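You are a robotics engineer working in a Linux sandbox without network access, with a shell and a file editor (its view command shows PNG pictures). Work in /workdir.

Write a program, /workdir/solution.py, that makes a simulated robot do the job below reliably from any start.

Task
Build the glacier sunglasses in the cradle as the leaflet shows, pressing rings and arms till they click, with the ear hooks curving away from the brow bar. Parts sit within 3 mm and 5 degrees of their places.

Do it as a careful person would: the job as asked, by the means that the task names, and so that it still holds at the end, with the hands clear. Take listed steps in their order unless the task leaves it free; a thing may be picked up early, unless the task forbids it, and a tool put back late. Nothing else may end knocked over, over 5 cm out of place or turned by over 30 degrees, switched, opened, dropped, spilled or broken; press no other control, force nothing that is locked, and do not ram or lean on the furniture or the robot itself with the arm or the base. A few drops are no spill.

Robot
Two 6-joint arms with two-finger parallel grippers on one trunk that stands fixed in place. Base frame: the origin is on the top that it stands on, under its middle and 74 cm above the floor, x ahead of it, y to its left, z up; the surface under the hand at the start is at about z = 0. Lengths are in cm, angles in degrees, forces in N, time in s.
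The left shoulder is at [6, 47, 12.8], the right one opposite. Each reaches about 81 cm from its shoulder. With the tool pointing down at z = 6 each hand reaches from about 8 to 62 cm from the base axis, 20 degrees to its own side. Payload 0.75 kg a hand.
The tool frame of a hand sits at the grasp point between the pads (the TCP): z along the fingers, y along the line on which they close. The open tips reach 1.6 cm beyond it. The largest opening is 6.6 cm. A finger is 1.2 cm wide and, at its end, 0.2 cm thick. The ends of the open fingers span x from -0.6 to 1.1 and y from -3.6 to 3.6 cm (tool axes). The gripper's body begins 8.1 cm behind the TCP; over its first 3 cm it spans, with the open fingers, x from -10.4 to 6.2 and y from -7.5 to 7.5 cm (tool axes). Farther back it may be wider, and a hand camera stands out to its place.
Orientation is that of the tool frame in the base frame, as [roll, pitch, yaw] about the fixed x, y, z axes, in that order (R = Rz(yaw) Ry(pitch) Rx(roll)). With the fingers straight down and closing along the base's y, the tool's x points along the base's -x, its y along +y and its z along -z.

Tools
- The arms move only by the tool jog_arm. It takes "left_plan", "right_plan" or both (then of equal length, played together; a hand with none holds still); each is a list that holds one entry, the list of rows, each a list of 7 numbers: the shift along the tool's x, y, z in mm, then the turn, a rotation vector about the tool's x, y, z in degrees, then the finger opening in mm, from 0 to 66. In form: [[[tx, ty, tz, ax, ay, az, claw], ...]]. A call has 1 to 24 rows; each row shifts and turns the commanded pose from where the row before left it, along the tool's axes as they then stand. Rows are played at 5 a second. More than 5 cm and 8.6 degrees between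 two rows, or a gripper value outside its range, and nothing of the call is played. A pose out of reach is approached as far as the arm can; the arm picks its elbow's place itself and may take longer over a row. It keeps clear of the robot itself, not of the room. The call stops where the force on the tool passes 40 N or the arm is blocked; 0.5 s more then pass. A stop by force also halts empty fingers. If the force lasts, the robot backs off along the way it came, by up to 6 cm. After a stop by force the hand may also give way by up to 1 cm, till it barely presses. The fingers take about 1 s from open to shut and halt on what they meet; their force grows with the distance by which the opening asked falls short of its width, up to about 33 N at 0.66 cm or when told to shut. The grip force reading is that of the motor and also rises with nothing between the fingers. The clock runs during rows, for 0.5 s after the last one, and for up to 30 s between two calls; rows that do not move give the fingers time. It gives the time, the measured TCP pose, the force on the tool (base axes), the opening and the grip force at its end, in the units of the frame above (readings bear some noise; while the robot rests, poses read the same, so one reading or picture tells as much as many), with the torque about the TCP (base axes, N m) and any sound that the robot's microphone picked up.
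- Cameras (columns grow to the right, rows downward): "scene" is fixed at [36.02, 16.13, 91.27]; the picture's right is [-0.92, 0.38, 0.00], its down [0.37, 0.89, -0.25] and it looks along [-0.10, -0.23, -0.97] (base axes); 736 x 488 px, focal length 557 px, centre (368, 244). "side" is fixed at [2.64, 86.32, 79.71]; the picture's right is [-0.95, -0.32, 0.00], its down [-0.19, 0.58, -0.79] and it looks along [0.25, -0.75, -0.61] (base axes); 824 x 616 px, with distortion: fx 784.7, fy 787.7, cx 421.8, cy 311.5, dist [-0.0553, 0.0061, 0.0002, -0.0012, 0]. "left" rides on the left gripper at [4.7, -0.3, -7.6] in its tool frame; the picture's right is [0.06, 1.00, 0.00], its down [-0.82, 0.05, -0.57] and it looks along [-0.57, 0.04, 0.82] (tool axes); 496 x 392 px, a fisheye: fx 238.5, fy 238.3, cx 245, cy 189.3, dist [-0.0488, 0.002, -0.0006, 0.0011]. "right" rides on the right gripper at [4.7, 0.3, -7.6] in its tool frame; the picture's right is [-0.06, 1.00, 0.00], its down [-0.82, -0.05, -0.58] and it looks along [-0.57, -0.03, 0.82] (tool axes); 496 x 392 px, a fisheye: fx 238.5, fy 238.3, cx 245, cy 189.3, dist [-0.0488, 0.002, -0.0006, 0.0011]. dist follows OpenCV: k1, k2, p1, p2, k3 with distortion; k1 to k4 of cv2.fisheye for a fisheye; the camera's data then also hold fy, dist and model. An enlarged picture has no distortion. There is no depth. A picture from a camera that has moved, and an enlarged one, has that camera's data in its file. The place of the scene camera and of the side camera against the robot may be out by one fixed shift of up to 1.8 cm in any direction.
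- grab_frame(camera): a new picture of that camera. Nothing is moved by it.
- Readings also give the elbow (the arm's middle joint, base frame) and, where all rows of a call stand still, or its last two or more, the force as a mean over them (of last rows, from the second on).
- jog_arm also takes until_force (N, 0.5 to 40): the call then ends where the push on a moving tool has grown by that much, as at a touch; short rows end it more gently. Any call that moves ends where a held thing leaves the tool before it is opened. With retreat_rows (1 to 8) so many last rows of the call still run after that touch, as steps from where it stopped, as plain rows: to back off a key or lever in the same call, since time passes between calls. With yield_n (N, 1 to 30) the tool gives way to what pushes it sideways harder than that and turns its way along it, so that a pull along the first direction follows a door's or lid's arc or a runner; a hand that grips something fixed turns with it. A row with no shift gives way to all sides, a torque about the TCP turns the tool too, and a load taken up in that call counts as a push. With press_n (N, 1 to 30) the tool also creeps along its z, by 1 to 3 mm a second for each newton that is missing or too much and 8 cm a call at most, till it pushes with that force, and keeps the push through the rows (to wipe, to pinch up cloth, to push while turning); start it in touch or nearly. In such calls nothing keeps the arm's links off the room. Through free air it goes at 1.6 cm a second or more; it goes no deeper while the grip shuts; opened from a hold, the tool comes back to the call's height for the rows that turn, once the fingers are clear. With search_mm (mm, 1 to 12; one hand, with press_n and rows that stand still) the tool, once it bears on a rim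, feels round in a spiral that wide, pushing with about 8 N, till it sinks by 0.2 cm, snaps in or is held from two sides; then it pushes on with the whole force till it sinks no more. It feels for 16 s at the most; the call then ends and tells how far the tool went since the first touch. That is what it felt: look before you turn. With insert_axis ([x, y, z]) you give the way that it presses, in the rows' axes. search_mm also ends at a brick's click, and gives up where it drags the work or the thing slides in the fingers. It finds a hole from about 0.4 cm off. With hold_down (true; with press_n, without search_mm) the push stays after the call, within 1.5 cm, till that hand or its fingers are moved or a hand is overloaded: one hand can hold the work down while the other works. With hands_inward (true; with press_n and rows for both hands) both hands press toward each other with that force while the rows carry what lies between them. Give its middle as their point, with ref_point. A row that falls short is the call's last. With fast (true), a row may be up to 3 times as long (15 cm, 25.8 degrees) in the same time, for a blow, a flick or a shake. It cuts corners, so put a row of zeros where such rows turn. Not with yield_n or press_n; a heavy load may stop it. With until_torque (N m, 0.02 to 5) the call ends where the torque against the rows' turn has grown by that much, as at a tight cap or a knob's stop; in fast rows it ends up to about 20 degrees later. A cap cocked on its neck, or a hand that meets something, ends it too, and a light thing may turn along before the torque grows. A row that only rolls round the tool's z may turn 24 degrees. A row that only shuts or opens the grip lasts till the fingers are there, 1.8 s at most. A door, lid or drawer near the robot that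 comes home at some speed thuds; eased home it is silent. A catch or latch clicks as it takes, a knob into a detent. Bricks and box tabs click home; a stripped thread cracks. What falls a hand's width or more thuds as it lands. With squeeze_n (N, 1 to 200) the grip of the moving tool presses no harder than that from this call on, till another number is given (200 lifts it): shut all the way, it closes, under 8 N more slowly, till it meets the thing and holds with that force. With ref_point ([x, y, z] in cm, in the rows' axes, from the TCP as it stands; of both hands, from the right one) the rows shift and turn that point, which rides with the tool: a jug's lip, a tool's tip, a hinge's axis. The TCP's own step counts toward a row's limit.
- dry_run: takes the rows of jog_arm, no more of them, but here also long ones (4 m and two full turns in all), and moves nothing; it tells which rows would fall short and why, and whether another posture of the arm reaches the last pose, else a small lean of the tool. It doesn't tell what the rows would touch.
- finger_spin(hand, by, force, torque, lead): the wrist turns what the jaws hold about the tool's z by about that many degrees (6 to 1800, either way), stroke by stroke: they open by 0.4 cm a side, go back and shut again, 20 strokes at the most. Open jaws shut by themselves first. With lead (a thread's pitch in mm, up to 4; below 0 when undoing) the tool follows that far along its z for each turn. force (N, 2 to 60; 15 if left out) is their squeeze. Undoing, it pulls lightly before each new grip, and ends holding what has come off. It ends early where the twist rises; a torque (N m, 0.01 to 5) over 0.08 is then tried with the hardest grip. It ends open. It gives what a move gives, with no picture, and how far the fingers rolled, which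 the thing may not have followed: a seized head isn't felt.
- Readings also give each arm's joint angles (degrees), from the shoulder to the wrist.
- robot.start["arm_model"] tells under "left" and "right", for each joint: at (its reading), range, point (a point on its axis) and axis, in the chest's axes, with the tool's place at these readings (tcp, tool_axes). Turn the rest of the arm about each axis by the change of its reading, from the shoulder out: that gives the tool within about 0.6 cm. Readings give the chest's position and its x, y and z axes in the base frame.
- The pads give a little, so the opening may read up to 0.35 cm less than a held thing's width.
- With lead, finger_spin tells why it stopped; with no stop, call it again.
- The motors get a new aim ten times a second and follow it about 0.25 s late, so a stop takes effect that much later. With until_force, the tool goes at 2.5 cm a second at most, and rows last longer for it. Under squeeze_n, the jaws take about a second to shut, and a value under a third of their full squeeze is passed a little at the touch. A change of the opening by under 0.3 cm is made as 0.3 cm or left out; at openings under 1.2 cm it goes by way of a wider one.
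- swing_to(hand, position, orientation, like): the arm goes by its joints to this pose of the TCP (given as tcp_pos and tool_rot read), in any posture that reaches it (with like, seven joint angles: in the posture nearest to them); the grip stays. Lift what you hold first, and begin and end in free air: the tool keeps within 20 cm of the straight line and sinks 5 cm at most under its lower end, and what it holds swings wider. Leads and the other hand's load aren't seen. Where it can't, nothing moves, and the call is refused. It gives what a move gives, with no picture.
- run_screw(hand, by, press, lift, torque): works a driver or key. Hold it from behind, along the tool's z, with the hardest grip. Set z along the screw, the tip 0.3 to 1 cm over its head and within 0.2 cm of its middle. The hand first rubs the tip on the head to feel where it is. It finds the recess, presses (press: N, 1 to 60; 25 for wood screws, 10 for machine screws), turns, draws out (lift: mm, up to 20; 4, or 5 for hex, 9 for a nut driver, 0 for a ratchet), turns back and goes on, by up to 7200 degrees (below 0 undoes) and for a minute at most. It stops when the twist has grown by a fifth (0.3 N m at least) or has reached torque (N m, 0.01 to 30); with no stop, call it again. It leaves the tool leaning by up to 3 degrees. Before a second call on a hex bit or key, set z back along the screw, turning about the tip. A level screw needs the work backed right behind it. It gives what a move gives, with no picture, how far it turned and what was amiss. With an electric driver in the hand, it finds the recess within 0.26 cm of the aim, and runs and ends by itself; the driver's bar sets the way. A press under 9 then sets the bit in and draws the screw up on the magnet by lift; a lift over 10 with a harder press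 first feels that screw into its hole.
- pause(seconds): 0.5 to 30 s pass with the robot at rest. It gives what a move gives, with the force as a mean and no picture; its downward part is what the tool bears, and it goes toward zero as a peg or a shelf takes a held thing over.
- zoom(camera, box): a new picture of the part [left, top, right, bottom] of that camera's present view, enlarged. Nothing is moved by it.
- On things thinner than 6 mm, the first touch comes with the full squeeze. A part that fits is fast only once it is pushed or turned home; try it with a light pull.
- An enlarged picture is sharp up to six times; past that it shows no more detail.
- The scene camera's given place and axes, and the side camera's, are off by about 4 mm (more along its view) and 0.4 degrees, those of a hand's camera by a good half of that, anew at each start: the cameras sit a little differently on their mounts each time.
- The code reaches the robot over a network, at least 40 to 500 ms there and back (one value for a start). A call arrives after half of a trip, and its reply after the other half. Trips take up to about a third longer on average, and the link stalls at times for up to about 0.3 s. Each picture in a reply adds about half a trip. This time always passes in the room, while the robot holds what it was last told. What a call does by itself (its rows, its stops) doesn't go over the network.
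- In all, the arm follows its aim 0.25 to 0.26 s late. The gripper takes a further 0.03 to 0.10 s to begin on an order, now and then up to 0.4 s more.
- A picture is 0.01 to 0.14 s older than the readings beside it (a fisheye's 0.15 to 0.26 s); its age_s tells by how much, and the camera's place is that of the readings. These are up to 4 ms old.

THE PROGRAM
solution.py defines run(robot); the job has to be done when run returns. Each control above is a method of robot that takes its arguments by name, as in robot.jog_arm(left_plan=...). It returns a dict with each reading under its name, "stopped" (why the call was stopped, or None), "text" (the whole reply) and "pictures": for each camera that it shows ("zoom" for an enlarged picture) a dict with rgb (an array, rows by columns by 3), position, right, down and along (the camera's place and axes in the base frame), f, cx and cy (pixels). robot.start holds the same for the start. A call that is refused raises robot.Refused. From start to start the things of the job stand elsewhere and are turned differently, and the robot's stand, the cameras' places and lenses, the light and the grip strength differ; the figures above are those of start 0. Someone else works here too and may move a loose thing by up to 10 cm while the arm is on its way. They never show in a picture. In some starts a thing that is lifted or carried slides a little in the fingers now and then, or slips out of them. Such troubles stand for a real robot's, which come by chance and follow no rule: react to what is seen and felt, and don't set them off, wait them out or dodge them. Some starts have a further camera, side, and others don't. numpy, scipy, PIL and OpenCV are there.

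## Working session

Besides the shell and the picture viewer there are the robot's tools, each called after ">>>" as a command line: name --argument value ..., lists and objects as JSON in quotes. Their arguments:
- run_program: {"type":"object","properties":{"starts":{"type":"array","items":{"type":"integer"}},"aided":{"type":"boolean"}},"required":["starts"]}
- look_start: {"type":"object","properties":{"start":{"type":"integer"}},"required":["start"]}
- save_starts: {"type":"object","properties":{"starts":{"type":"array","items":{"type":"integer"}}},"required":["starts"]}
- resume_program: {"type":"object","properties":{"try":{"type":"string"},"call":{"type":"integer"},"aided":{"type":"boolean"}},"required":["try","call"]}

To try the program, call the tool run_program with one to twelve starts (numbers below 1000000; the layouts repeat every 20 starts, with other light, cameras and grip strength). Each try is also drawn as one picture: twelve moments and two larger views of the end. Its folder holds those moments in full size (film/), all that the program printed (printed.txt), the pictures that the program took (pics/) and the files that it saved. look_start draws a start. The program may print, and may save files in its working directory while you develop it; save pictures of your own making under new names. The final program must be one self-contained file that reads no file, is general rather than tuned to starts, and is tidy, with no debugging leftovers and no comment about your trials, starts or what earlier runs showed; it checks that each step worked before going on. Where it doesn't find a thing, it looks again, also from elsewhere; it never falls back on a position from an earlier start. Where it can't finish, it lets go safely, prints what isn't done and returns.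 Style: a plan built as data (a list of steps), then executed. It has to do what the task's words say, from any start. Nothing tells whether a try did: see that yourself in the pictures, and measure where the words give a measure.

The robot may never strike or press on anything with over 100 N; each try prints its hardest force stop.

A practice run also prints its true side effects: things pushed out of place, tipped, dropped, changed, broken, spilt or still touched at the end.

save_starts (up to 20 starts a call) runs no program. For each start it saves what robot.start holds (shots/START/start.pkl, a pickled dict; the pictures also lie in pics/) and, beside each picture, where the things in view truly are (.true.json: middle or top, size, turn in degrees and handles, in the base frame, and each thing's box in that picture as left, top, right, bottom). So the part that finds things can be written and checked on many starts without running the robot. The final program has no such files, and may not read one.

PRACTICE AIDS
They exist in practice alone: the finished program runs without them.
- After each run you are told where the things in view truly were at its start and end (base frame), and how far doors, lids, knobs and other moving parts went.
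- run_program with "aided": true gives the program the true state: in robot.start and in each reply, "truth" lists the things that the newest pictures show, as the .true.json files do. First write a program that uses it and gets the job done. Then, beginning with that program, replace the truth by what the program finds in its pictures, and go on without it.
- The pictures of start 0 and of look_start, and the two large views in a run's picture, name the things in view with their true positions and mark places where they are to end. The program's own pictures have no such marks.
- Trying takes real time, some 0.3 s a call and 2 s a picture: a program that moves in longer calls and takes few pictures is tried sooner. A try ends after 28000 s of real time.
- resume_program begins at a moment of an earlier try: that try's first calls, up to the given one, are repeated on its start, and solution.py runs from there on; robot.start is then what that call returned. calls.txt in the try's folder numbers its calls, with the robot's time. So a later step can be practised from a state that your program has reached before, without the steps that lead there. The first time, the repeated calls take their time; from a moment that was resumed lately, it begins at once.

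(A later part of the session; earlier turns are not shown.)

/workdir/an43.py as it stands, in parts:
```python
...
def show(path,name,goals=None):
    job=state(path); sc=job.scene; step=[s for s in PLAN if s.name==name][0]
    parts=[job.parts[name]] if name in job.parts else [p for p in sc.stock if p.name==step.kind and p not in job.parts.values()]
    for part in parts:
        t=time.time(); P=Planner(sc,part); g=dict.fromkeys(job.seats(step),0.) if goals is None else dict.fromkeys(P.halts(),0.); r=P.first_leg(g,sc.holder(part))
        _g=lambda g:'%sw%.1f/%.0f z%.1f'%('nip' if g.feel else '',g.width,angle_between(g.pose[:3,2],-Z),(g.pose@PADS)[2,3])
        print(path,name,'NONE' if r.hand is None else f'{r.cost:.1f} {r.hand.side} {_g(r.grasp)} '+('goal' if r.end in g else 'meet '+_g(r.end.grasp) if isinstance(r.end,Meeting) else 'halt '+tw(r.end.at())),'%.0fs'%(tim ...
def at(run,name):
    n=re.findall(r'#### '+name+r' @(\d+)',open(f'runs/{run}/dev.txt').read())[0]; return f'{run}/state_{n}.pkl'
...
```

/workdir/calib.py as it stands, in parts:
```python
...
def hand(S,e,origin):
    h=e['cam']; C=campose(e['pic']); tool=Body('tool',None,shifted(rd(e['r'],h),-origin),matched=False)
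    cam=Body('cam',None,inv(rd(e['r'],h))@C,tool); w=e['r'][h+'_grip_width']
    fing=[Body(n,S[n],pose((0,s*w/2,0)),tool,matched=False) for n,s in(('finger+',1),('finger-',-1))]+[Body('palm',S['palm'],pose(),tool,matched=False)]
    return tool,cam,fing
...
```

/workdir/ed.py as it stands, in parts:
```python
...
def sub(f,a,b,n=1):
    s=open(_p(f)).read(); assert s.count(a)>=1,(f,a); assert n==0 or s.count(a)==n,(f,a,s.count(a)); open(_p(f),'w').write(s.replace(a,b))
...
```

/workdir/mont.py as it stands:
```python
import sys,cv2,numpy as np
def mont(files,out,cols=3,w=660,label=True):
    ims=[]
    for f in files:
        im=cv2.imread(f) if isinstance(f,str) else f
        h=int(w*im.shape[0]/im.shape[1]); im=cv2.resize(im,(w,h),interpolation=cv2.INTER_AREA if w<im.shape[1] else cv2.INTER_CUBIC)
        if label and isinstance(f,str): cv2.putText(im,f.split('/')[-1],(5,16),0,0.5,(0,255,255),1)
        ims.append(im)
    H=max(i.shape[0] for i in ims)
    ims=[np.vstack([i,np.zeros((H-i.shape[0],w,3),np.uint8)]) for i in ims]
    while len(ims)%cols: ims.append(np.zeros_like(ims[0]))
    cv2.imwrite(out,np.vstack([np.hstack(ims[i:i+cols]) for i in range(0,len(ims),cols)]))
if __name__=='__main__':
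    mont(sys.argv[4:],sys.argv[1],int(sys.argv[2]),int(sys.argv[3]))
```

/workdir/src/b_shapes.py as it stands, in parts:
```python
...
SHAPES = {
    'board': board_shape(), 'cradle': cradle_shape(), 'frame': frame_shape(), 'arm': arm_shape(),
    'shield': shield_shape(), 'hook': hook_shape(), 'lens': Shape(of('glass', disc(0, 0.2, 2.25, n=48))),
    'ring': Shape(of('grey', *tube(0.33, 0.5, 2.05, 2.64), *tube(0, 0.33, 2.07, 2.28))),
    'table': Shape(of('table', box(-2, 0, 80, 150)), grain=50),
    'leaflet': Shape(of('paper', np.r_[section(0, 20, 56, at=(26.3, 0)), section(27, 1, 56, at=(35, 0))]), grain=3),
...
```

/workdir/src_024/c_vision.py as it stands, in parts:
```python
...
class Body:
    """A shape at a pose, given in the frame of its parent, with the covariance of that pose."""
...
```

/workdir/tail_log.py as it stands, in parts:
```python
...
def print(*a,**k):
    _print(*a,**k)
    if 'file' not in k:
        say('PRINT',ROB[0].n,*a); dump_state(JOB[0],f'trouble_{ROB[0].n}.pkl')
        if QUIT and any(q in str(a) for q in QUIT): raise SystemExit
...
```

```bash
cd /workdir && cat src/k_plan.py; cat an48.py; cat tail_dev.py tail_log.py | head -150
```

```text
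# ---------------------------------------------------------------------------
# The plan, in the leaflet's order, and its execution
# ---------------------------------------------------------------------------

TRIES = 10                  # setbacks in one step after which the job is given up
NEAR, SQUARE = 0.24, 4.7    # cm and degrees within which a part counts as being in its place


@dataclass(frozen=True)
class Step:
    """A part of some kind goes to a place on what an earlier step built."""
    name: str
    kind: str
    onto: str
    place: tuple
    mouth: float             # cm above its place at which it begins to enter
    enter: object            # how the hand that holds it brings it in
    drop: float = 0.0        # cm above its place at which it is let go, as the fingers can't follow
    mend: float = 0.0        # cm from its place within which it is righted where it lies
    level: bool = False      # it lies level once it is in its place
    clicks: bool = False     # it is done only once it has clicked
    fasten: object = None    # what makes it click once it lies there
    tall: bool = False       # once built in, it stands in the way of the hands
    covers: str = ''         # the step whose part it hides and shuts in


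def pair(kind, onto, place, *how, covers='', **more):
    x, y, z = place
    return [Step(f'{side} {kind}', kind, onto.format(side=side), (x, s * y, z), *how,
                 covers=covers.format(side=side), **more) for side, s in (('left', 1), ('right', -1))]


PLAN = [
    Step('frame', 'frame', 'cradle', (0, 0, MAT_TOP + 0.04), 0.6, lay, level=True),
    *pair('lens', 'frame', (0, RIM_Y, LIP_TOP), 0.7, lay, drop=0.82, mend=0.9, level=True),
    *pair('ring', 'frame', (0, RIM_Y, 0.4), 0.2, lay, drop=0.25, clicks=True, fasten=tamp, covers='{side} lens'),
    *pair('arm', 'frame', (SOCKET_X, SOCKET_Y, SOCKET_TOP - TENON), TENON, plug, clicks=True, tall=True),
    *pair('shield', '{side} arm', (0, 0, TENON + 0.05), ARM_LENGTH - TENON, slide, level=True),
    *pair('hook', '{side} arm', (0, 0, ARM_LENGTH - HOOK_DEPTH), HOOK_DEPTH, lay, mend=NEAR),
]


class Job:
    def __init__(self, robot):
        self.scene = Scene(robot, [step.kind for step in PLAN])
        self.parts = {'cradle': self.scene.cradle}   # the part that each step uses
        self.failed = []                             # grasps that have not worked
        self.setbacks = Counter()                    # how often each step has gone wrong
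        self.surveyed = False

    def survey(self):
        """Find the board; parts that have a stand are first looked for on it."""
        scene = self.scene
        scene.parts = [scene.cradle]
        for kind, stands in STANDS.items():
            for part, (at, _) in zip([part for part in scene.stock if part.name == kind], stands):
                part.put(pose(at))
                part.loosen(0.05, 1, afresh=True)
                scene.parts.append(part)
        find_board(scene)
        for hand in scene.hands:
            post(scene, hand)
            calibrate(scene, hand)
            scene.look([hand])
        self.surveyed = True

    def spares(self):
        return [part for part in self.scene.stock if part not in self.parts.values()]

    def seats(self, step):
        return [Seat(self.parts[step.onto], pose(step.place, turn(Z, yaw)), step.mouth, step.drop)
                for yaw in SAME[step.kind]]

    def nearest_seat(self, step):
        return min(self.seats(step), key=lambda seat: gap(self.parts[step.name].T, seat.at())[1])

    def secured(self, step):
        """Whether a step's part can't get away, as it has clicked or another lies over it."""
        return self.parts[step.name].fast or any(other.covers == step.name and self.in_place(other) for other in PLAN)

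    def in_place(self, step):
        part = self.parts.get(step.name)
        if part not in self.scene.parts or self.scene.holder(part):
            return False
        aside, above, angle = misplacement(part, self.nearest_seat(step))
        proud = 0.15 if step.fasten else 0.0
        return self.secured(step) or np.hypot(aside, above - proud) < NEAR and angle < SQUARE

    def done(self, step):
        return self.in_place(step) and (self.parts[step.name].fast or not step.clicks)

    def bed(self, step):
        """Take a part that has been seen in its place to lie level there from now on."""
        part = self.parts.get(step.name)
        if step.level and self.in_place(step) and part.freedom is not LEVEL and not part.missed:
            seat = self.nearest_seat(step)
            part.put(seat.at() @ levelled(inv(seat.at()) @ part.T), seat.host, pose(), LEVEL)
            part.loosen(0.03, 0.3, afresh=True)

    def doubt_all(self):
        """Allow again for any part having been lifted or tipped."""
        for part in self.scene.stock:
            if part.freedom is LEVEL:
                part.freedom = 1.0

    def find_again(self, step):
        """Look closely for a step's part, first where it was last known to be or would have fallen."""
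        scene, part, seat = self.scene, self.parts[step.name], self.nearest_seat(step)
        over_seat = misplacement(part, seat)[0] < 1.5
        shots = search(scene, part, [seat.at(), part.T] if over_seat else [fallen(part)])
        if seat.host is scene.cradle and misplacement(part, seat)[0] < 4:
            refit(shots, scene.fixtures + scene.parts, scene.cradle, [pose(), levelled(part.T @ inv(seat.local))])
        if misplacement(part, self.nearest_seat(step))[0] < 1.5:
            part.put(part.T, seat.host)
        self.bed(step)

    def next_step(self):
        """Find what has gone missing or seems out of place, and give the first step that is not done."""
        scene = self.scene
        if not any(hand.held for hand in scene.hands):
            for part in self.spares():
                if part not in scene.parts or part.missed > 1:
                    search(scene, part, [part.T] if part in scene.parts else [])
        for step in PLAN:
            part = self.parts.get(step.name)
            loose = part and not scene.holder(part) and not self.secured(step)
            if loose and (part.missed > 1 or not self.in_place(step)):
                self.empty_hands()
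                self.find_again(step)
            if not self.done(step):
                return step
        return None

    def choose(self, step):
        """The spare part of the step's kind that is in the way, or else the easiest to bring."""
        spare = [part for part in self.spares() if part.name == step.kind]
        spare = [part for part in spare if wedged(part, self.parts[step.onto])] or spare
        goals = dict.fromkeys(self.seats(step), 0.0)
        return min(spare, key=lambda part: len(spare) > 1 and Planner(self.scene, part).first_leg(goals).cost)

    def carry(self, part, goals, enter):
        """Take a part to one of the goals, with halts on the way if need be, and bring it in."""
        scene = self.scene
        for _ in range(6):
            holder = scene.holder(part)
            leg = Planner(scene, part, self.failed).first_leg(goals, holder)
            if leg.hand is None:
                self.empty_hands()
                raise Trouble(f'no grasp brings the {part.name} to its place')
            post(scene, leg.hand.partner)
            if holder is None:
                self.failed.append(leg.grasp)
                grip(scene, leg.hand, part, leg.grasp)
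                draw(leg.hand, LIFT[part.name])
                behold(scene, [leg.hand], part)
                extricate(scene, leg.hand)
                self.failed.pop()
            if isinstance(leg.end, Meeting):
                pass_on(scene, leg.hand, leg.end)
                continue
            hands = line_up(scene, leg.hand, leg.end)
            (enter if leg.end in goals else lay)(scene, leg.hand, leg.end)
            gauge(scene, hands, part)
            if leg.end in goals:
                return
        raise Trouble(f'the {part.name} does not get to its place')

    def park(self, part):
        """Set a held part down, so that it can be taken with a better grasp."""
        self.carry(part, dict.fromkeys(Planner(self.scene, part).halts(), 0.0), lay)

    def hemmed_in(self, part):
        """Whether a spare part can be taken now, but hardly or not at all once the tall parts are built in."""
        tall = [Body(step.kind, SHAPES[step.kind], self.seats(step)[0].at()) for step in PLAN if step.tall]
        now, later = (min(Planner(self.scene, part, self.failed, foreseen).takes(part.T).values(), default=np.inf)
                      for foreseen in ((), tall))
        return later > now + 2

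    def make_way(self, step):
        """Before a tall part is built in, move the spare parts that it would keep the hands from."""
        for part in self.spares():
            if part.name != step.kind and (self.scene.holder(part) or self.hemmed_in(part)):
                self.park(part)

    def do(self, step):
        if step.tall and not any(hand.held in self.parts.values() for hand in self.scene.hands):
            self.make_way(step)
        if step.name not in self.parts:
            self.parts[step.name] = self.choose(step)
        scene, part, seat = self.scene, self.parts[step.name], self.nearest_seat(step)
        aside, above, angle = misplacement(part, seat)
        if wedged(part, seat.host):
            pull_out(scene, part, seat.host)
            return self.park(part)
        if scene.holder(part) and self.setbacks[step.name] % 4 == 0:
            return self.park(part)
        if np.hypot(aside, above) < step.mend and angle < 45 and not scene.holder(part):
            true_up(scene, part, seat)
        elif not (self.in_place(step) and step.fasten and self.setbacks[step.name] % 2):
            self.carry(part, dict.fromkeys(self.seats(step), 0.0), step.enter)
        if self.in_place(step) and step.fasten and not part.fast:
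            step.fasten(scene, part)
        if not self.done(step):
            raise Trouble(f'the {part.name} is not in its place')
        for each in PLAN:
            self.bed(each)

    def empty_hands(self):
        for hand in self.scene.hands:
            if hand.held:
                set_aside(self.scene, hand)

    def recover(self):
        """After a setback: note what has been lost, and get the hands clear."""
        scene = self.scene
        scene.rest()
        self.doubt_all()
        for hand in scene.hands:
            if hand.bereft:
                part, hand.held = hand.held, None
                if part.parent is hand.tool:
                    part.put(fallen(part))
                    scene.forget(part)
        for hand in sorted(scene.hands, key=lambda hand: -hand.push):
            extricate(scene, hand)
            if hand.held is None:
                spread(scene, hand)
            elif hand.held.missed:
                set_aside(scene, hand)

    def inspect(self):
        """Look the whole work over from two sides, and leave the hands clear of it."""
        self.doubt_all()
        views_of(self.scene, apply(self.parts['frame'].T, (0, 0, 6)), 7)
        for hand in self.scene.hands:
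            post(self.scene, hand)

    def finish(self):
        """Let go of whatever is held, and take the hands away."""
        self.recover()
        self.empty_hands()
        for hand in self.scene.hands:
            post(self.scene, hand)


def run(robot):
    job = Job(robot)
    name, troubled, inspected = 'survey', False, False
    while job.setbacks[name] < TRIES:
        try:
            if troubled:
                job.recover()
            if not job.surveyed:
                job.survey()
            troubled, step = False, job.next_step()
            if step:
                name, inspected = step.name, False
                job.do(step)
            elif inspected:
                break
            else:
                name, inspected = 'inspection', True
                job.inspect()
        except (Trouble, robot.Refused) as trouble:
            print(f'{name}: {trouble}')
            job.setbacks[name] += 1
            troubled = True
    try:
        job.finish()
    except (Trouble, robot.Refused) as trouble:
        print(f'The hands could not be taken away: {trouble}')
    left = [step.name for step in PLAN if not job.done(step)]
    print(f'Not done: {", ".join(left)}.' if left else 'The sunglasses are built.')
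from dev import *
import glob,os,json,pickle
a=np.array([0.5,0,10.]); u=unit(np.array([-13,0,40.]))
for run in sorted(glob.glob('runs/02[134]_start*'))+sorted(glob.glob('runs/01[589]_start*')):
    try: R=replies(os.path.basename(run))
    except Exception: continue
    ch={s:Chain(R[0],s) for s in('left','right')}; rows=[]
    for k,x in enumerate(R[1:]):
        for s,part,f in re.findall(r'the (left|right) (.*?) leant on something, up to (\d+)',x[2].get('text','')):
            qq=np.radians(x[2][s+'_joint angles'])[JOINTS]; F=ch[s].forearm(qq)
            P=apply(F,np.c_[np.zeros((31,2)),np.linspace(-30,0,31)]); d=np.linalg.norm(np.cross(P-a,u),axis=1)
            rows.append('%d %s %s %sN d%.1f'%(k+1,s[0],part,f,d.min()))
    if rows: print(run[5:],len(rows),rows[:4],rows[-1])
ims=[]
for n in sorted(glob.glob('shots/*'),key=lambda p:int(p.split('/')[1]))[:20]:
    st=pickle.load(open(n+'/start.pkl','rb')); p=st['pictures']['scene']; sh=Shot(p,Body('c',None,camera_pose(p)))
    im=np.clip(p['rgb'][:,:,::-1]*1.5,0,255).astype(np.uint8).copy()
    for t in range(0,60,10):
        c=a+t*u; P=sh.pixels(np.array([c+2*np.array([np.cos(w),np.sin(w),0]) for w in np.linspace(0,6.28,16)]))
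        cv2.polylines(im,[P.astype(np.int32)],True,(0,255,0),2)
    ims.append(cv2.resize(im,(320,212)))
cv2.imwrite('pics/m1.png',np.vstack([np.hstack(ims[i:i+5]) for i in range(0,20,5)]))
# ---- development harness (never part of the final program) ----
import pickle,os,io,time,traceback
np.set_printoptions(precision=2,suppress=True,linewidth=160)
class Recorder:
    def __init__(s,robot): s.r=robot; s.start=robot.start; s.Refused=robot.Refused; s.n=0; s.forces=[]; s.t=robot.start.get('t',0); s.f=open('replies.pkl','wb'); pickle.dump(robot.start,s.f)
    def __getattr__(s,name):
        def call(**kw):
            r=getattr(s.r,name)(**kw); s.n+=1; s.t=r.get('t',s.t); s.last=r; s.truth=r.get('truth',s.__dict__.get('truth'))
            if name=='jog_arm': s.forces.append({h:r[h+'_ft_force'][2] for h in('left','right')})
            slim=dict(r,pictures={k:{a:b for a,b in p.items() if a!='rgb'} for k,p in r.get('pictures',{}).items()})
            pickle.dump((name,kw,slim),s.f); s.f.flush(); return r
        return call
class Saver(pickle.Pickler):
    def persistent_id(s,o):
        if isinstance(o,Shape): return ('shape',[k for k,v in SHAPES.items() if v is o][0])
        if type(o).__name__ in('Recorder','Replay'): return ('robot',)
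        if isinstance(o,type) and globals().get(o.__name__) is o and o.__name__ in MINE: return ('class',o.__name__)
        if callable(o) and getattr(o,'__globals__',None) is globals(): return ('class',o.__name__)
MINE=('Body','Hand','Scene','Chain','Grasp','Step','Job','Seat','Shot','Meeting','Leg','Fit')
def dump_state(o,path):
    with open(path,'wb') as f: Saver(f).dump(o)
def load_state(path,robot):
    u=type('U',(pickle.Unpickler,),dict(persistent_load=lambda s,i:SHAPES[i[1]] if i[0]=='shape' else robot if i[0]=='robot' else globals()[i[1]]))
    return upgrade(u(open(path,'rb')).load())
def overlay(shot,F=None,k=1,bodies=None):
    im=np.ascontiguousarray(shot.rgb[:,:,::-1]).astype(np.uint8)
    im=cv2.resize(im,None,fx=k,fy=k,interpolation=cv2.INTER_CUBIC) if k!=1 else im
    pt=lambda a:(int(((a[0]+.5)*k-.5)*16),int(((a[1]+.5)*k-.5)*16))
    for b in F or []:
        if not b.matched: continue
        sm=outline_samples(shot,b,F,9)
        if not len(sm['P']): continue
        uv=shot.pixels(apply(b.T,sm['P'])); miss=np.nan_to_num(find_edges(shot,uv,sm['normal'],sm['weights'],np.full(len(uv),4.)),nan=1e3)
        for a,m in zip(uv,miss): cv2.circle(im,pt(a),20,(0,255,0) if abs(m)<1.5 else (255,0,255) if abs(m)<500 else (0,0,255),-1,cv2.LINE_AA,4)
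    for b in bodies or []:
        V=inv(shot.camera.T)@b.T; e=b.shape.outline(inv(V)[:3,3])
        for i,j,_ in e:
            Q=apply(V,np.linspace(b.shape.corners[i],b.shape.corners[j],8))
            if (Q[:,2]>.3).all(): cv2.polylines(im,[np.clip([pt(a) for a in shot.project(Q)],-1e6,1e6).astype(np.int32)],False,(255,255,0),1,cv2.LINE_AA,4)
    return im
def tw(T):
    d=untwist(T); return '[%.2f %.2f %.2f | %.1f %.1f %.1f]'%(*d[:3],*np.degrees(d[3:]))
LOG=[None]
def say(*a):
    if LOG[0] is None: LOG[0]=open('dev.txt','w')
    print(*a,file=LOG[0],flush=True)
_study=Scene.study
def study(self,shots):
    before=[h.tool.T for h,_ in shots]; t=time.process_time(); F=_study(self,shots); n=self.robot.n
    os.makedirs('fits',exist_ok=True)
    for k,(h,s) in enumerate(shots): cv2.imwrite(f'fits/{n:04d}_{k}.jpg',overlay(s,self.bodies()),[1,88])
    seen={id(h):(h,b) for (h,_),b in zip(shots,before)}
    say(f'  look@{n} t={self.robot.t:.0f} {time.process_time()-t:.1f}s',*[h.side[0]+tw(inv(b)@h.tool.T) for h,b in seen.values()],' '.join(f'{b.name[:2]}{F.found.get(b,0)}/{k}' for b,k in F.sought.items() if k>9))
    self.last=[(s.rgb.astype(np.uint8),s.f,s.centre,s.fisheye,s.camera.T) for _,s in shots]; return F
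Scene.study=study

NAMES={'glacier frame':'frame','dark lens':'lens','lens ring':'ring','temple arm':'arm','side shield':'shield','ear hook':'hook'}
def true_of(robot,part):
    tr=robot.__dict__.get('truth') or []; c=[t for t in tr if t['name']=='frame cradle']
    if c: robot.origin=np.array([*c[0]['centre'][:2],0]); robot.yaw=c[0]['yaw']+90
    o=robot.__dict__.get('origin'); L=[t for t in tr if NAMES.get(t['name'])==part.name]
    if o is None or not L: return ''
    R=turn(Z,-robot.yaw); t=min(L,key=lambda t:np.linalg.norm(R@(t['centre']-o)-part.middle))
    c=R@(t['centre']-o); f=lambda v:' '.join('%.1f'%x for x in v)
    return f"TRUE {f(c)} yaw {t['yaw']+90-robot.yaw:.0f} tilt {t.get('tilt')} ERR {f(part.middle-c)}"

def upgrade(job):
    sc=job.scene
    if not hasattr(sc,'cradle'):
        sc.cradle=Body('cradle',SHAPES['cradle'],freedom=np.array([1,1,0.02,0.02,0.02,1])); sc.cradle.loosen(.1,.5); sc.parts.insert(0,sc.cradle); job.parts['cradle']=sc.cradle; job.setbacks=Counter()
        f=job.parts.get('frame')
        if f and f.parent is sc.board: f.parent=sc.cradle
    sc.table=sc.fixtures[1]
    if len(sc.fixtures)<4:
        for h in sc.hands: h.stand=Body('stand',None,h.base)
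        sc.fixtures.append(Body('mast',SHAPES['mast'],parent=sc.hands[0].stand,matched=False))
    if not hasattr(sc,'ghosts'): sc.ghosts={}; sc.cradle.freedom=LEVEL
    for p in sc.stock:
        if np.shape(p.freedom)==(6,) and np.allclose(p.freedom,LEVEL): p.freedom=LEVEL
    return job
# ---- logging + resume (dev only) ----
def _wrap(name,pre=None,post_=None,owner=None):
    G=globals(); f=getattr(owner,name) if owner else G[name]
    def g(*a,**k):
        if pre: say(f'{name}@{ROB[0].n}',pre(*a,**k))
        r=f(*a,**k)
        if post_: say(f' ={name}@{ROB[0].n}',post_(r,*a,**k))
        return r
    g.__name__=name
    setattr(owner,name,g) if owner else G.__setitem__(name,g)
ROB=[None]; JOB=[None]
def _g(g): return '%sw%.1f/%.0f'%('nip' if g.feel else '',g.width,angle_between(g.pose[:3,2],-Z))
def _off(part,seat): return tw(inv(seat.at())@part.T)
def _F(hand): return 'F%.0f w%.2f c%d'%(hand.push,hand.width,hand.clicks)
_wrap('first_leg',None,lambda r,s,goals,holder=None:'NONE' if r.hand is None else f'{s.part.name} {r.cost:.1f} {r.hand.side} {_g(r.grasp)} '+('goal' if r.end in goals else 'meet '+_g(r.end.grasp) if isinstance(r.end,Meeting) else 'halt '+tw(r.end.at())),Planner)
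_wrap('grip',lambda sc,h,p,g:f'{p.name} {tw(p.T)}',lambda r,sc,h,p,g:f'{tw(inv(g.pose)@inv(p.local))} {_F(h)}')
_wrap('behold',None,lambda r,sc,hs,p,*a:f'{p.name} {tw(inv(PADS)@p.local@p.pivot if sc.holder(p) else p.local)} {true_of(sc.robot,p)}')
_wrap('line_up',None,lambda r,sc,h,s:f'{len(r)} {_off(h.held,s)}')
_wrap('gauge',None,lambda r,sc,hs,p:f'{p.name} {tw(p.local)} {true_of(sc.robot,p)}')
_wrap('true_up',lambda sc,p,s:p.name)
_wrap('pull_out',lambda *a:'',lambda *a:'')
_wrap('calibrate',None,lambda r,sc,h:str(h.camera.local[:3,3]))
_wrap('press',None,lambda r,h,w,c:f'{r} {_F(h)} peak {ROB[0].peak(h):.0f}')
_wrap('advance',None,lambda r,h,w,d,*a,**k:f'{w[2]:.1f} {d:.2f} {r} {_F(h)}')
_wrap('examine',lambda sc,p,f,*a:f'{p.name} {f}',lambda r,sc,p,f,*a:f'{bool(r)} {tw(p.T)} {true_of(sc.robot,p)}')
_wrap('search',lambda sc,p,*a:f'{p.name} missed {p.missed}')
_wrap('let_go',lambda sc,h,*a:h.side+' '+_F(h))
_ease=ease
def ease(hand):
    _ease(hand)
    if hand.held: say(' =ease',tw(hand.held.T),_F(hand))
_wrap('set_aside',lambda sc,h,*a:h.side)
_wrap('pass_on',lambda sc,h,m:h.side)
_wrap('inspect',lambda s:'',lambda r,s:''.join(f'\nFINAL {k} {tw(p.local)} {true_of(ROB[0],p)}' for k,p in s.parts.items() if k!='cradle'),Job)
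Recorder.peak=lambda s,h:max(f[h.side] for f in s.forces[-4:])
_refit=refit
def refit(shots,bodies,part,*a):
    T=part.T; t=time.process_time(); F=_refit(shots,bodies,part,*a)
    say('    refit',part.name,tw(inv(T)@part.T),f'{F.hits} {F.overall:.2f} {time.process_time()-t:.1f}s',true_of(ROB[0],part)); return F
_print=print
def print(*a,**k):
    _print(*a,**k)
    if 'file' not in k:
        say('PRINT',ROB[0].n,*a); dump_state(JOB[0],f'trouble_{ROB[0].n}.pkl')
        if QUIT and any(q in str(a) for q in QUIT): raise SystemExit
_travel=travel
def travel(scene,hand,T):
    JOB[0].goal=(hand.side,T); _travel(scene,hand,T)
_do=Job.do
def do(self,step):
    r=ROB[0]; dump_state(self,f'state_{r.n}.pkl'); say(f'#### {step.name} @{r.n} t={r.t:.0f}')
    if step.name==STOP or r.t>TMAX: raise SystemExit
    HOOK(self,step); _do(self,step)
    say('DONE',step.name,tw(self.parts[step.name].local),true_of(r,self.parts[step.name]))
Job.do=do
_init=Job.__init__
def init(self,robot):
    JOB[0]=self
    if robot.t>1 and RESUME:
        self.__dict__.update(load_state('/workdir/runs/'+RESUME,robot).__dict__); robot.n=int(re.findall(r'\d+',RESUME)[-1])
    else: _init(self,robot)
    PLAN[:]=[s for s in PLAN if not any(k in s.name for k in SKIP)]
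Job.__init__=init
_run=run
def run(robot):
    robot=ROB[0]=Recorder(robot)
    try: _run(robot)
    except SystemExit: pass
    except Exception: print(traceback.format_exc())
RESUME=None; SKIP=(); STOP=None; QUIT=(); TMAX=4200; HOOK=lambda job,step:None
```

```bash
cd /workdir && cat ed.py dev.py an43.py; grep -n "fixtures" src/*.py
```

```text
import glob
def _p(f): return glob.glob('src/'+f[0]+'_*.py')[0]
def sub(f,a,b,n=1):
    s=open(_p(f)).read(); assert s.count(a)>=1,(f,a); assert n==0 or s.count(a)==n,(f,a,s.count(a)); open(_p(f),'w').write(s.replace(a,b))
def between(f,a,b,new):
    s=open(_p(f)).read(); i=s.index(a); j=s.index(b,i) if b else len(s); open(_p(f),'w').write(s[:i]+new+s[j:])
import glob,os,pickle
exec(''.join(open(f).read()+'\n' for f in sorted(glob.glob('/workdir/src/[a-z]_*.py'))))
from mont import mont
def load(run):
    L=pickle.load(open(f'runs/{run}/log.pkl','rb'))
    return L,[e for e in L if 'png' in e]
def img(e): return cv2.imdecode(e['png'],1)
def pic(e): return dict(e['pic'],rgb=img(e)[:,:,::-1])
def campose(p): return pose(p['position'],nearest_rotation(np.array([p['right'],p['down'],p['along']]).T))
def eul(r): return Rotation.from_euler('xyz',r,degrees=True).as_matrix()
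def rd(r,h): return pose(r[h+'_tcp_pos'],eul(r[h+'_tool_rot']))
def overlay(shot,F=None,k=1,bodies=None):
    im=np.ascontiguousarray(shot.rgb[:,:,::-1]).astype(np.uint8)
    im=cv2.resize(im,None,fx=k,fy=k,interpolation=cv2.INTER_CUBIC) if k!=1 else im
    pt=lambda a:(int(((a[0]+.5)*k-.5)*16),int(((a[1]+.5)*k-.5)*16))
    for b in F or []:
        if not b.matched: continue
        sm=outline_samples(shot,b,F,9)
        if not len(sm['P']): continue
        uv=shot.pixels(apply(b.T,sm['P'])); miss=np.nan_to_num(find_edges(shot,uv,sm['normal'],sm['weights'],np.full(len(uv),4.)),nan=1e3)
        for a,m in zip(uv,miss): cv2.circle(im,pt(a),20,(0,255,0) if abs(m)<1.5 else (255,0,255) if abs(m)<500 else (0,0,255),-1,cv2.LINE_AA,4)
    for b in bodies or []:
        V=inv(shot.camera.T)@b.T; e=b.shape.outline(inv(V)[:3,3])
        for i,j,_ in e:
            Q=apply(V,np.linspace(b.shape.corners[i],b.shape.corners[j],8))
            if (Q[:,2]>.3).all(): cv2.polylines(im,[np.clip([pt(a) for a in shot.project(Q)],-1e6,1e6).astype(np.int32)],False,(255,255,0),1,cv2.LINE_AA,4)
    return im
np.set_printoptions(precision=3,suppress=True,linewidth=160)
def replies(run):
    f=open(f'/workdir/runs/{run}/replies.pkl','rb'); out=[]
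    try:
        while True: out.append(pickle.load(f))
    except EOFError: return out
class Replay: pass
def state(path):
    u=type('U',(pickle.Unpickler,),dict(persistent_load=lambda s,i:SHAPES[i[1]] if i[0]=='shape' else None if i[0]=='robot' else globals()[i[1]]))
    return upgrade(u(open('/workdir/runs/'+path,'rb')).load())
def tw(T):
    d=untwist(T); return '[%.2f %.2f %.2f | %.1f %.1f %.1f]'%(*d[:3],*np.degrees(d[3:]))
def nearest(scene,hand,q,width=None):
    out=[]
    ol=hand.outline_at(q,hand.width if width is None else width); nm=['f+','f-','palm','fore']
    if hand.held: ol.append((hand.held.shape,hand.true_pose(q)@hand.held.local)); nm.append('held')
    for b in scene.fixtures+scene.parts+hand.partner.bodies:
        if b is hand.held: continue
        for n,(s,T) in zip(nm,ol): out.append((round(separation(s,T,b.shape,b.T,5),2),n,b.name))
    return sorted(out)[:3]
def pictures(run):
    """call number -> picture (with rgb), for zoom calls and grab_frame calls"""
    R=replies(run); fs=sorted(f for f in glob.glob(f'runs/{run}/pics/*.png') if not os.path.basename(f).startswith('000'))
    fs.sort(key=lambda f:int(os.path.basename(f).split('_')[0]))
    ns=[n for n in range(1,len(R)) if R[n][0] in('zoom','grab_frame')]
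    return R,dict(zip(ns,fs))
def picture(R,F,n):
    p=list(R[n][2]['pictures'].values())[0]; return dict(p,rgb=cv2.imread(F[n])[:,:,::-1])

def upgrade(job):
    sc=job.scene
    if not hasattr(sc,'cradle'):
        sc.cradle=Body('cradle',SHAPES['cradle'],freedom=np.array([1,1,0.02,0.02,0.02,1])); sc.cradle.loosen(.1,.5); sc.parts.insert(0,sc.cradle); job.parts['cradle']=sc.cradle; job.setbacks=Counter()
        f=job.parts.get('frame')
        if f and f.parent is sc.board: f.parent=sc.cradle
    sc.table=sc.fixtures[1]
    if not hasattr(sc,'ghosts'): sc.ghosts={}; sc.cradle.freedom=LEVEL
    for p in sc.stock:
        if np.shape(p.freedom)==(6,) and np.allclose(p.freedom,LEVEL): p.freedom=LEVEL
    return job

_up0=upgrade
def upgrade(job):
    job=_up0(job); sc=job.scene
    if len(sc.fixtures)<4:
        for h in sc.hands: h.stand=Body('stand',None,h.base)
        sc.fixtures.append(Body('mast',SHAPES['mast'],parent=sc.hands[0].stand,matched=False))
    return job
from dev import *
import sys,time,glob,re
def show(path,name,goals=None):
    job=state(path); sc=job.scene; step=[s for s in PLAN if s.name==name][0]
    parts=[job.parts[name]] if name in job.parts else [p for p in sc.stock if p.name==step.kind and p not in job.parts.values()]
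    for part in parts:
        t=time.time(); P=Planner(sc,part); g=dict.fromkeys(job.seats(step),0.) if goals is None else dict.fromkeys(P.halts(),0.); r=P.first_leg(g,sc.holder(part))
        _g=lambda g:'%sw%.1f/%.0f z%.1f'%('nip' if g.feel else '',g.width,angle_between(g.pose[:3,2],-Z),(g.pose@PADS)[2,3])
        print(path,name,'NONE' if r.hand is None else f'{r.cost:.1f} {r.hand.side} {_g(r.grasp)} '+('goal' if r.end in g else 'meet '+_g(r.end.grasp) if isinstance(r.end,Meeting) else 'halt '+tw(r.end.at())),'%.0fs'%(time.time()-t),flush=True)
def at(run,name):
    n=re.findall(r'#### '+name+r' @(\d+)',open(f'runs/{run}/dev.txt').read())[0]; return f'{run}/state_{n}.pkl'
if __name__=='__main__':
    show('023_start64/state_530.pkl','left arm'); show('023_start65/state_685.pkl','right arm'); show('023_start71/state_604.pkl','right arm'); show('023_start67/state_784.pkl','right hook')
    for run in ('018_start23','018_start27','018_start31','018_start33','018_start38','018_start39','021_start53'): show(at(run,'left shield'),'left shield')
src/f_scene.py:25:        self.fixtures = [self.board, self.table, Body('leaflet', SHAPES['leaflet'], matched=False),
src/f_scene.py:33:        return self.fixtures + self.parts + [body for hand in self.hands for body in hand.bodies]
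src/f_scene.py:120:        for body in [*self.fixtures, *self.parts, *ghosts, *others]:
src/i_finder.py:237:    known = scene.fixtures + scene.parts
src/i_finder.py:267:        shots, known = map(scene.freeze, scene.look(scene.hands).shots), scene.fixtures + scene.parts
src/k_plan.py:112:            refit(shots, scene.fixtures + scene.parts, scene.cradle, [pose(), levelled(part.T @ inv(seat.local))])
```

```bash
cd /workdir && cat src/i_finder.py
```

```text
# ---------------------------------------------------------------------------
# Finding things whose places are not known, by their colours and silhouettes
# ---------------------------------------------------------------------------

GROUNDS = {'table': 0.0, 'wood': BOARD_TOP, 'mat': MAT_TOP}
LIGHTS = np.array([0.5, 0.65, 0.82, 1.0, 1.25])
BENCH = np.array([(-21, -42), (17, 42)])    # the corners of the part of the table that is searched


def grid(us, vs):
    return np.stack(np.meshgrid(us, vs), axis=-1).astype(float)


def wood_on(shot, ground):
    """For points of the table's plane: 0.5 where the picture shows wood, -0.5 where not, 0 where it is dark."""
    uv = shot.pixels(np.dstack([ground, np.full(ground.shape[:2], BOARD_TOP)]))
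    logs = np.log(shot.colours(uv) + DARK)
    lit = shot.shows(uv) & (np.abs(ground - (30, 0)) < (25, 45)).all(2)
    if not lit.any():
        return np.zeros(lit.shape)
    lit &= logs.mean(2) > np.percentile(logs.mean(2)[lit], 80) - 0.9
    warmth = logs[..., 0] - logs[..., 2]
    return (np.clip((warmth - np.percentile(warmth[lit], 30)) / 0.4, 0, 1) - 0.5) * lit


def board_in(shots):
    """The board's pose in the base frame, by matching its plan to the wood that the pictures show."""
    xs, ys = np.arange(0, 61), np.arange(-50, 51)
    wood = sum(wood_on(shot, grid(xs, ys)) for shot in shots)
    best = -np.inf, None
    for yaw in range(-60, 61, 2):
        x, y = np.moveaxis(grid(*2 * [np.arange(-34, 35)]) @ turn(Z, yaw)[:2, :2], 2, 0)
        off_board = np.maximum(np.abs(x - 2.5) - 10, np.abs(y) - 27)
        off_wood = np.maximum(off_board, np.minimum(4.5 - np.abs(x), 9 - np.abs(y)))
        plan = np.clip(-off_wood, -1, 1) * np.clip(4 - off_board, 0, 1)
        match = cv2.filter2D(wood, -1, plan, borderType=cv2.BORDER_CONSTANT)
        row, column = np.unravel_index(match.argmax(), match.shape)
        if match.max() > best[0]:
            best = match.max(), pose((xs[column], ys[row], 0), turn(Z, yaw))
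    return best[1]


def misfit(logs, material):
    """How unlike a material the log colours are, in the light and with the sheen that suit best."""
    colour = np.array(COLOURS[material])
    sheens = [0] if material in GROUNDS else [0, 0.1 * colour.max(), 0.25 * colour.max()]
    d = logs[:, None] - np.log([light * colour + sheen + DARK for light in LIGHTS for sheen in sheens])
    brighter = d.mean(2, keepdims=True)
    return (((d - brighter) / 0.08) ** 2 + (brighter / 0.4) ** 2).sum(2).min(1)


class Evidence:
    """For each cell of a picture, from -1 to 1: whether a material lies where bare ground is expected."""

    def __init__(self, shot, material, bodies, cell):
        self.shot, self.cell = shot, cell
        columns, rows = shot.size // cell
        colours = cv2.resize(shot.rgb[:rows * cell, :columns * cell], (columns, rows), interpolation=cv2.INTER_AREA)
        uv = ((grid(range(columns), range(rows)) + 0.5) * cell - 0.5).reshape(-1, 2)
        depth, _, expected = shot.cast(bodies + shot.screens, uv)
        self.hits = apply(shot.camera.T, shot.rays(uv) * np.minimum(depth, 1e3)[:, None])
        bare = np.any([(expected == MATERIALS.index(m)) & (np.abs(self.hits[:, 2] - z) < 0.01)
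                       for m, z in GROUNDS.items()], axis=0) & shot.shows(uv)
        bare = cv2.erode(bare.reshape(rows, columns).astype(np.uint8), np.ones((3, 3))).ravel() > 0
        self.map = np.zeros((rows, columns), np.float32)
        if bare.any():
            colours = colours.reshape(-1, 3)[bare] + 1
            colours *= np.median(np.array([*COLOURS.values()])[expected[bare]] / colours, axis=0)
            logs = np.log(colours + DARK)
            rivals = [m for m in (*GROUNDS, 'yellow', 'brown', 'red', 'grey', 'glass') if m != material]
            odds = np.min([misfit(logs, m) for m in rivals], axis=0).clip(max=40) - misfit(logs, material)
            self.map.ravel()[bare] = np.clip(odds / 4, -1, 1)

    def patches(self):
        """Area (square cm) and middle of each patch of the material on the bench."""
        count, labels = cv2.connectedComponents(cv2.dilate((self.map > 0.5).astype(np.uint8), np.ones((3, 3))))
        eye, found = self.shot.camera.T[:3, 3], []
        for k in range(1, count):
            hits = self.hits[((labels == k) & (self.map > 0.5)).ravel()]
            middle = hits.mean(0)
            if ((middle[:2] > BENCH[0]) & (middle[:2] < BENCH[1])).all():
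                area = len(hits) * (self.cell * np.linalg.norm(middle - eye) / self.shot.f[0]) ** 2
                found.append((area, middle + 0.8 * unit(eye - middle)))
        return found

    def under(self, clouds, grain):
        """For each cloud of points, the evidence (square cm) within its silhouette."""
        pixels = grain * self.shot.f[0] / np.linalg.norm(clouds[0, 0] - self.shot.camera.T[:3, 3])
        size = np.maximum(np.array(self.map.shape[::-1]) * self.cell / pixels, 4).astype(int)
        coarse = np.pad(cv2.resize(self.map, size, interpolation=cv2.INTER_AREA), 1)
        at = (self.shot.pixels(clouds) + 0.5) * size / self.cell / self.map.shape[::-1]
        at = np.clip(at + 1, 0, size + 1).astype(int)
        cells = np.sort(at[..., 1] * coarse.shape[1] + at[..., 0], axis=1)
        return (coarse.ravel()[cells] * (np.diff(cells, axis=1, prepend=-1) > 0)).sum(1) * grain ** 2


def filling(shape, random, count=700):
    """Points spread through a shape, and the grain at which they cover it."""
    P = shape.middle + shape.half * random.uniform(-1, 1, (20000, 3))
    P = P[shape.distance(P, 0.01) < 0]
    return P[:count] - shape.middle, (8 * shape.half.prod() * len(P) / 20000 / 300) ** (1 / 3)


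def guesses(part, evidences, around, spread, lean):
    """(Evidence, pose) for the part near a point, the best first: random poses, each bettered by small changes."""
    random = np.random.default_rng(0)
    points, grain = filling(part.shape, random)

    def scores(R, at):
        clouds = np.einsum('nij,kj->nki', R, points) + at[:, None]
        sunk = np.maximum(floor_height(at) - clouds[..., 2].min(1), 0)
        return sum(evidence.under(clouds, grain) for evidence in evidences) - 3 * sunk

    found = []
    for rest in RESTS[part.name]:
        R = Rotation.from_rotvec(random.uniform(0, 2 * np.pi, (1500, 1)) * Z).as_matrix() @ rest
        at = around + random.normal(0, spread, (1500, 3))
        at[:, 2] = floor_height(at) - (points @ rest[2]).min() + random.choice([0, 0, 0, 1, 2], 1500)
        R = Rotation.from_rotvec(random.normal(0, lean, (1500, 3))).as_matrix() @ R
        best = np.argsort(-scores(R, at))[:10]
        R, at = R[best], at[best]
        for size in np.geomspace(1, 0.15, 12):
            change = size * random.normal(0, (0.4, 0.4, 0.25, 0.07, 0.07, 0.25), (10, 24, 6))
            change[:, 0] = 0
            R = Rotation.from_rotvec(change[..., 3:].reshape(-1, 3)).as_matrix() @ np.repeat(R, 24, axis=0)
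            at = (at[:, None] + change[..., :3]).reshape(-1, 3)
            score = scores(R, at)
            best = score.reshape(10, 24).argmax(1) + 24 * np.arange(10)
            R, at, score = R[best], at[best], score[best]
        found += [(s, pose(p - r @ part.shape.middle, r)) for s, r, p in zip(score, R, at)]
    return sorted(found, key=lambda guess: -guess[0])


def distinct(poses):
    """The first few poses that are turned well away from one another."""
    kept = []
    for T in poses:
        alike = [gap(T, other)[1] for other in kept if angle_between(T[:3, 2], other[:3, 2]) < 40]
        if len(kept) < 6 and len(alike) < 2 and min(alike, default=180) > 30:
            kept.append(T)
    return kept


def floor_height(at):
    """Height of the cradle, the board or the bare table under points."""
    board = SHAPES['board']
    on_board = (np.abs(at[..., :2] - board.middle[:2]) < board.half[:2]).all(-1)
    return np.maximum(BOARD_TOP * on_board, MAT_TOP * (np.abs(at[..., :2]) < (4.5, 9)).all(-1))


def fallen(part):
    """The pose of a part that has come straight down."""
    return shifted(part.T, min(0, floor_height(part.middle) + 1.2 - apply(part.T, part.shape.corners)[:, 2].min()) * Z)


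def lookout(hand, x, y, yaw, lean, distance):
    """A pose of the left hand that points at (x, y) on the table, or its mirror image for the right."""
    side = 1 if hand.side == 'left' else -1
    return backed(pose((x, side * y, 0), tool_axes(side * yaw, lean)), distance)


HOME = (-4, 27, -35, 10, 21)
LOOKOUTS = [(7, 12, -15, 20, 24), (4, 8, -65, 30, 24), (-12, 14, -30, 0, 26), (5, 26, -10, 15, 24)]


def post(scene, hand, place=HOME):
    """Send an empty hand to its home or to a lookout."""
    T = lookout(hand, *place)
    if hand.held is None and np.greater(gap(hand.tool.T, T), (2.5, 10)).any():
        travel(scene, hand, T)
        set_opening(hand, WIDEST)


def find_board(scene):
    """Tie both hands to the board: roughly by the fixed camera, then each by its own."""
    for attempt, place in enumerate(LOOKOUTS):
        pictures = [scene.robot.grab_frame(camera=name)['pictures'][name]
                    for name in ('scene', 'left', 'right')[:3 if attempt else 1]]
        board = board_in([Shot(picture, Body('camera', None, camera_pose(picture))) for picture in pictures])
        for hand in scene.hands:
            hand.anchor(board)
        scene.look(scene.hands)
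        if all([scene.look([hand]).sees(scene.board, 0.45, 50) for hand in scene.hands]):
            return
        for hand in scene.hands:
            travel(scene, hand, lookout(hand, *place[:-1], 30))
    raise Trouble('the board is not to be seen')


def calibrate(scene, hand):
    """Find how the camera sits on the hand, by the fingers that it sees."""
    camera, views, fits = hand.camera, [], []
    for opening in (WIDEST, 1.6):
        set_opening(hand, opening)
        scene.rest()
        fingers = [Body(finger.name, finger.shape, finger.local, hand.tool) for finger in hand.fingers]
        views.append((hand.shot(hand.tool.T[:3, 3], 5), fingers))
    set_opening(hand, WIDEST)
    for start in [camera.local @ pose((x, 0, z)) for x in (0, 0.35, -0.35) for z in (0, 0.6, -0.6, 1.2, -1.2)]:
        camera.local, shares = start, []
        for play, (shot, fingers) in zip((0.2, 0.03), views):
            camera.loosen(play, play, afresh=not shares)
            shares += map(fit([shot], fingers, [camera], spacing=5).share, fingers)
        fits.append((np.mean(shares), camera.local))
    share, camera.local = max(fits, key=lambda found: found[0])
    if share < 0.5:
        raise Trouble(f'the {hand.side} camera does not show the fingers')


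def span(part):
    """Radius within which a part is looked at."""
    return np.linalg.norm(part.shape.half) + 1


def views_of(scene, focus, size):
    """Pictures of a place from two sides."""
    shots, sights = [], []
    for hand in sorted(2 * scene.hands, key=lambda h: np.linalg.norm(lookout(h, *HOME)[:3, 3] - focus)):
        if len(shots) < 2 and hand.held is None:
            post(scene, hand.partner)
            T = vantage(scene, hand, focus, size=size, unlike=sights)
            if T is not None:
                travel(scene, hand, T)
                set_opening(hand, WIDEST)
                scene.look([hand])
                shots.append(scene.freeze(scene.look([hand], focus, size + 2).shots[-1]))
                sights.append(unit(focus - hand.camera.T[:3, 3]))
    return shots


def examine(scene, part, focus, hints=()):
    """Look closely at a place and give the part the pose that fits best there. Gives the pictures, if one fits."""
    shots = views_of(scene, focus, span(part) - 1)
    scene.forget(part)
    if not shots:
        return None
    known = scene.fixtures + scene.parts
    evidences = [Evidence(shot, MATERIALS[part.shape.material[0]], known, 3) for shot in shots]
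    part.put(hints[0] if hints else pose(focus - part.shape.middle))
    for lean in (0, 0.3, 0.6):
        poses = distinct(T for _, T in guesses(part, evidences, focus, 0.8 + lean, lean))
        flipped = part.T @ part.pivot @ pose(R=OVERTURNED) @ inv(part.pivot)
        seen = refit(shots, known + scene.riders(part), part, hints[1:], poses + [flipped] * (lean > 0))
        if seen.overall > 0.75 or not seen.hits:
            break
    twin = any(other.name == part.name and np.linalg.norm(other.middle - part.middle) < 0.3 for other in known)
    if seen.hits < 30 or seen.overall < 0.6 or twin:
        return None
    part.loosen(0.05, 0.5)
    scene.parts += scene.riders(part)
    return shots


def search(scene, part, hints=()):
    """Find a part: first at the poses hinted at, then anywhere on the bench, from one lookout after another.

    Gives close pictures of it.
    """
    if part.missed > 1:
        scene.forget(part)
    close = hints and examine(scene, part, apply(hints[0], part.shape.middle), hints)
    if close:
        return close
    for place, lean in zip(LOOKOUTS, (0, 0.5, 0.2, 0.5)):
        for hand in scene.hands:
            post(scene, hand, place)
        shots, known = map(scene.freeze, scene.look(scene.hands).shots), scene.fixtures + scene.parts
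        evidences = [Evidence(shot, MATERIALS[part.shape.material[0]], known, 1) for shot in shots]
        seeds = []
        for area, at in sorted((patch for e in evidences for patch in e.patches()), key=lambda patch: -patch[0]):
            if area > 0.3 and len(seeds) < 5 and all(np.linalg.norm(at - seed) > span(part) - 1 for seed in seeds):
                seeds.append(at)
        finds = [guesses(part, evidences, seed, 0.25 * span(part), lean)[0] for seed in seeds]
        for score, T in sorted(finds, key=lambda find: -find[0])[:3]:
            close = score > 0.5 and examine(scene, part, apply(T, part.shape.middle))
            if close:
                return close
    raise Trouble(f'a {part.name} is not to be found')
```

```bash
cd /workdir && python - <<'E'
from ed import *
sub('f',"""        self.fixtures = [self.board, self.table, Body('leaflet', SHAPES['leaflet'], matched=False),
                         Body('mast', SHAPES['mast'], parent=self.hands[0].stand, matched=False)]""",
"""        masts = [Body('mast', SHAPES['mast'], parent=hand.stand, matched=False) for hand in self.hands]
        self.fixtures = [self.board, self.table, Body('leaflet', SHAPES['leaflet'], matched=False), *masts]""")
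for f in ('dev.py','tail_dev.py'):
    s=open(f).read()
    a="sc.fixtures.append(Body('mast',SHAPES['mast'],parent=sc.hands[0].stand,matched=False))"
    assert a in s
    open(f,'w').write(s.replace(a,"sc.fixtures+=[Body('mast',SHAPES['mast'],parent=h.stand,matched=False) for h in sc.hands]"))
E
cat > an55.py <<'E'
from an43 import *
import sys
for run in sys.argv[1:]:
    for name in ('frame','left shield','right shield'):
        try: show(at(run,name),name)
        except Exception as e: print(run,name,'ERR',repr(e))
E
(timeout 560 python an55.py 024_start103 024_start111 024_start104 024_start100 024_start106 > /tmp/a1.txt 2>&1 &) ; timeout 560 python an55.py 024_start107 018_start33 018_start38 018_start39 024_start102 > /tmp/a2.txt 2>&1; sleep 5; cat /tmp/a1.txt /tmp/a2.txt
```

```text
024_start103/state_101.pkl frame 1.7 left w5.5/0 z0.4 goal 1s
024_start103/state_728.pkl left shield 3.2 left w0.9/28 z2.2 goal 0s
024_start103/state_728.pkl left shield 12.4 left nipw1.4/90 z0.6 meet w0.9/0 z2.1 6s
024_start103/state_837.pkl right shield 8.3 left nipw1.4/90 z0.6 meet w0.9/28 z2.2 6s
024_start111/state_102.pkl frame 1.5 left w5.5/0 z0.4 goal 1s
024_start111/state_803.pkl left shield 4.6 right w0.9/0 z2.1 halt [-12.00 -6.00 0.00 | 0.0 0.0 0.0] 6s
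024_start111/state_803.pkl left shield 7.8 right nipw1.4/90 z0.6 meet w0.9/15 z2.1 6s
024_start111/state_987.pkl right shield 9.3 right nipw1.4/90 z0.6 meet w0.9/52 z2.2 5s
024_start104/state_101.pkl frame 1.1 left w5.5/0 z0.4 goal 1s
024_start104/state_808.pkl left shield 4.8 right w0.9/0 z2.1 halt [-12.00 -6.00 0.00 | 0.0 0.0 180.0] 7s
024_start104/state_808.pkl left shield 2.9 left w0.9/28 z2.2 goal 0s
024_start104/state_940.pkl right shield 0.9 right w0.9/15 z2.1 goal 0s
024_start100/state_101.pkl frame 1.5 left w5.5/0 z0.4 goal 1s
024_start100/state_744.pkl left shield 4.4 right w0.9/52 z2.2 goal 0s
024_start100/state_744.pkl left shield 4.8 right w0.9/0 z2.1 halt [-12.00 -6.00 0.00 | 0.0 0.0 150.0] 7s
024_start100/state_855.pkl right shield 1.0 right w0.9/0 z2.1 goal 0s
024_start106/state_111.pkl frame 1.6 left w5.5/0 z0.4 goal 1s
024_start106/state_766.pkl left shield 1.7 right w0.9/28 z2.2 goal 0s
024_start106/state_766.pkl left shield 0.8 right w0.9/28 z2.2 goal 0s
024_start106/state_883.pkl right shield 1.4 right w0.9/28 z2.2 goal 0s
024_start107/state_112.pkl frame 1.5 left w5.5/0 z0.4 goal 0s
024_start107 left shield ERR IndexError('list index out of range')
024_start107 right shield ERR IndexError('list index out of range')
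018_start33/state_104.pkl frame 1.4 left w5.5/0 z0.4 goal 1s
018_start33/state_792.pkl left shield 8.0 right nipw1.4/90 z0.6 meet w0.9/15 z2.1 6s
018_start33/state_792.pkl left shield 4.9 right w0.9/0 z2.1 halt [-12.00 -6.00 0.00 | 0.0 0.0 180.0] 6s
018_start33/state_975.pkl right shield 10.1 right nipw1.4/90 z0.6 meet w0.9/52 z2.2 6s
018_start38/state_99.pkl frame 1.4 left w5.5/0 z0.4 goal 1s
018_start38/state_984.pkl left shield 1.1 right w0.9/28 z2.2 goal 0s
018_start38/state_984.pkl left shield 9.4 right nipw1.4/102 z0.7 meet w0.9/28 z2.2 7s
018_start38/state_1139.pkl right shield 13.6 right nipw1.4/102 z0.7 meet w0.9/0 z2.1 6s
018_start39/state_101.pkl frame 2.3 left w5.5/0 z0.4 goal 1s
018_start39/state_855.pkl left shield 0.6 left w0.9/15 z2.1 goal 0s
018_start39/state_855.pkl left shield 12.2 left nipw1.4/102 z0.7 meet w0.9/52 z2.2 6s
018_start39/state_966.pkl right shield 11.6 left nipw1.4/102 z0.5 meet w0.9/28 z2.2 8s
024_start102/state_100.pkl frame 1.1 left w5.5/0 z0.4 goal 1s
024_start102/state_1252.pkl left shield 5.6 right w0.9/15 z2.1 halt [-12.00 -6.00 0.00 | 0.0 0.0 120.0] 7s
024_start102/state_1252.pkl left shield 4.5 right w0.9/0 z2.1 halt [-12.00 -6.00 0.00 | 0.0 0.0 0.0] 6s
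024_start102/state_1416.pkl right shield 1.6 right w0.9/0 z2.1 goal 0s
```

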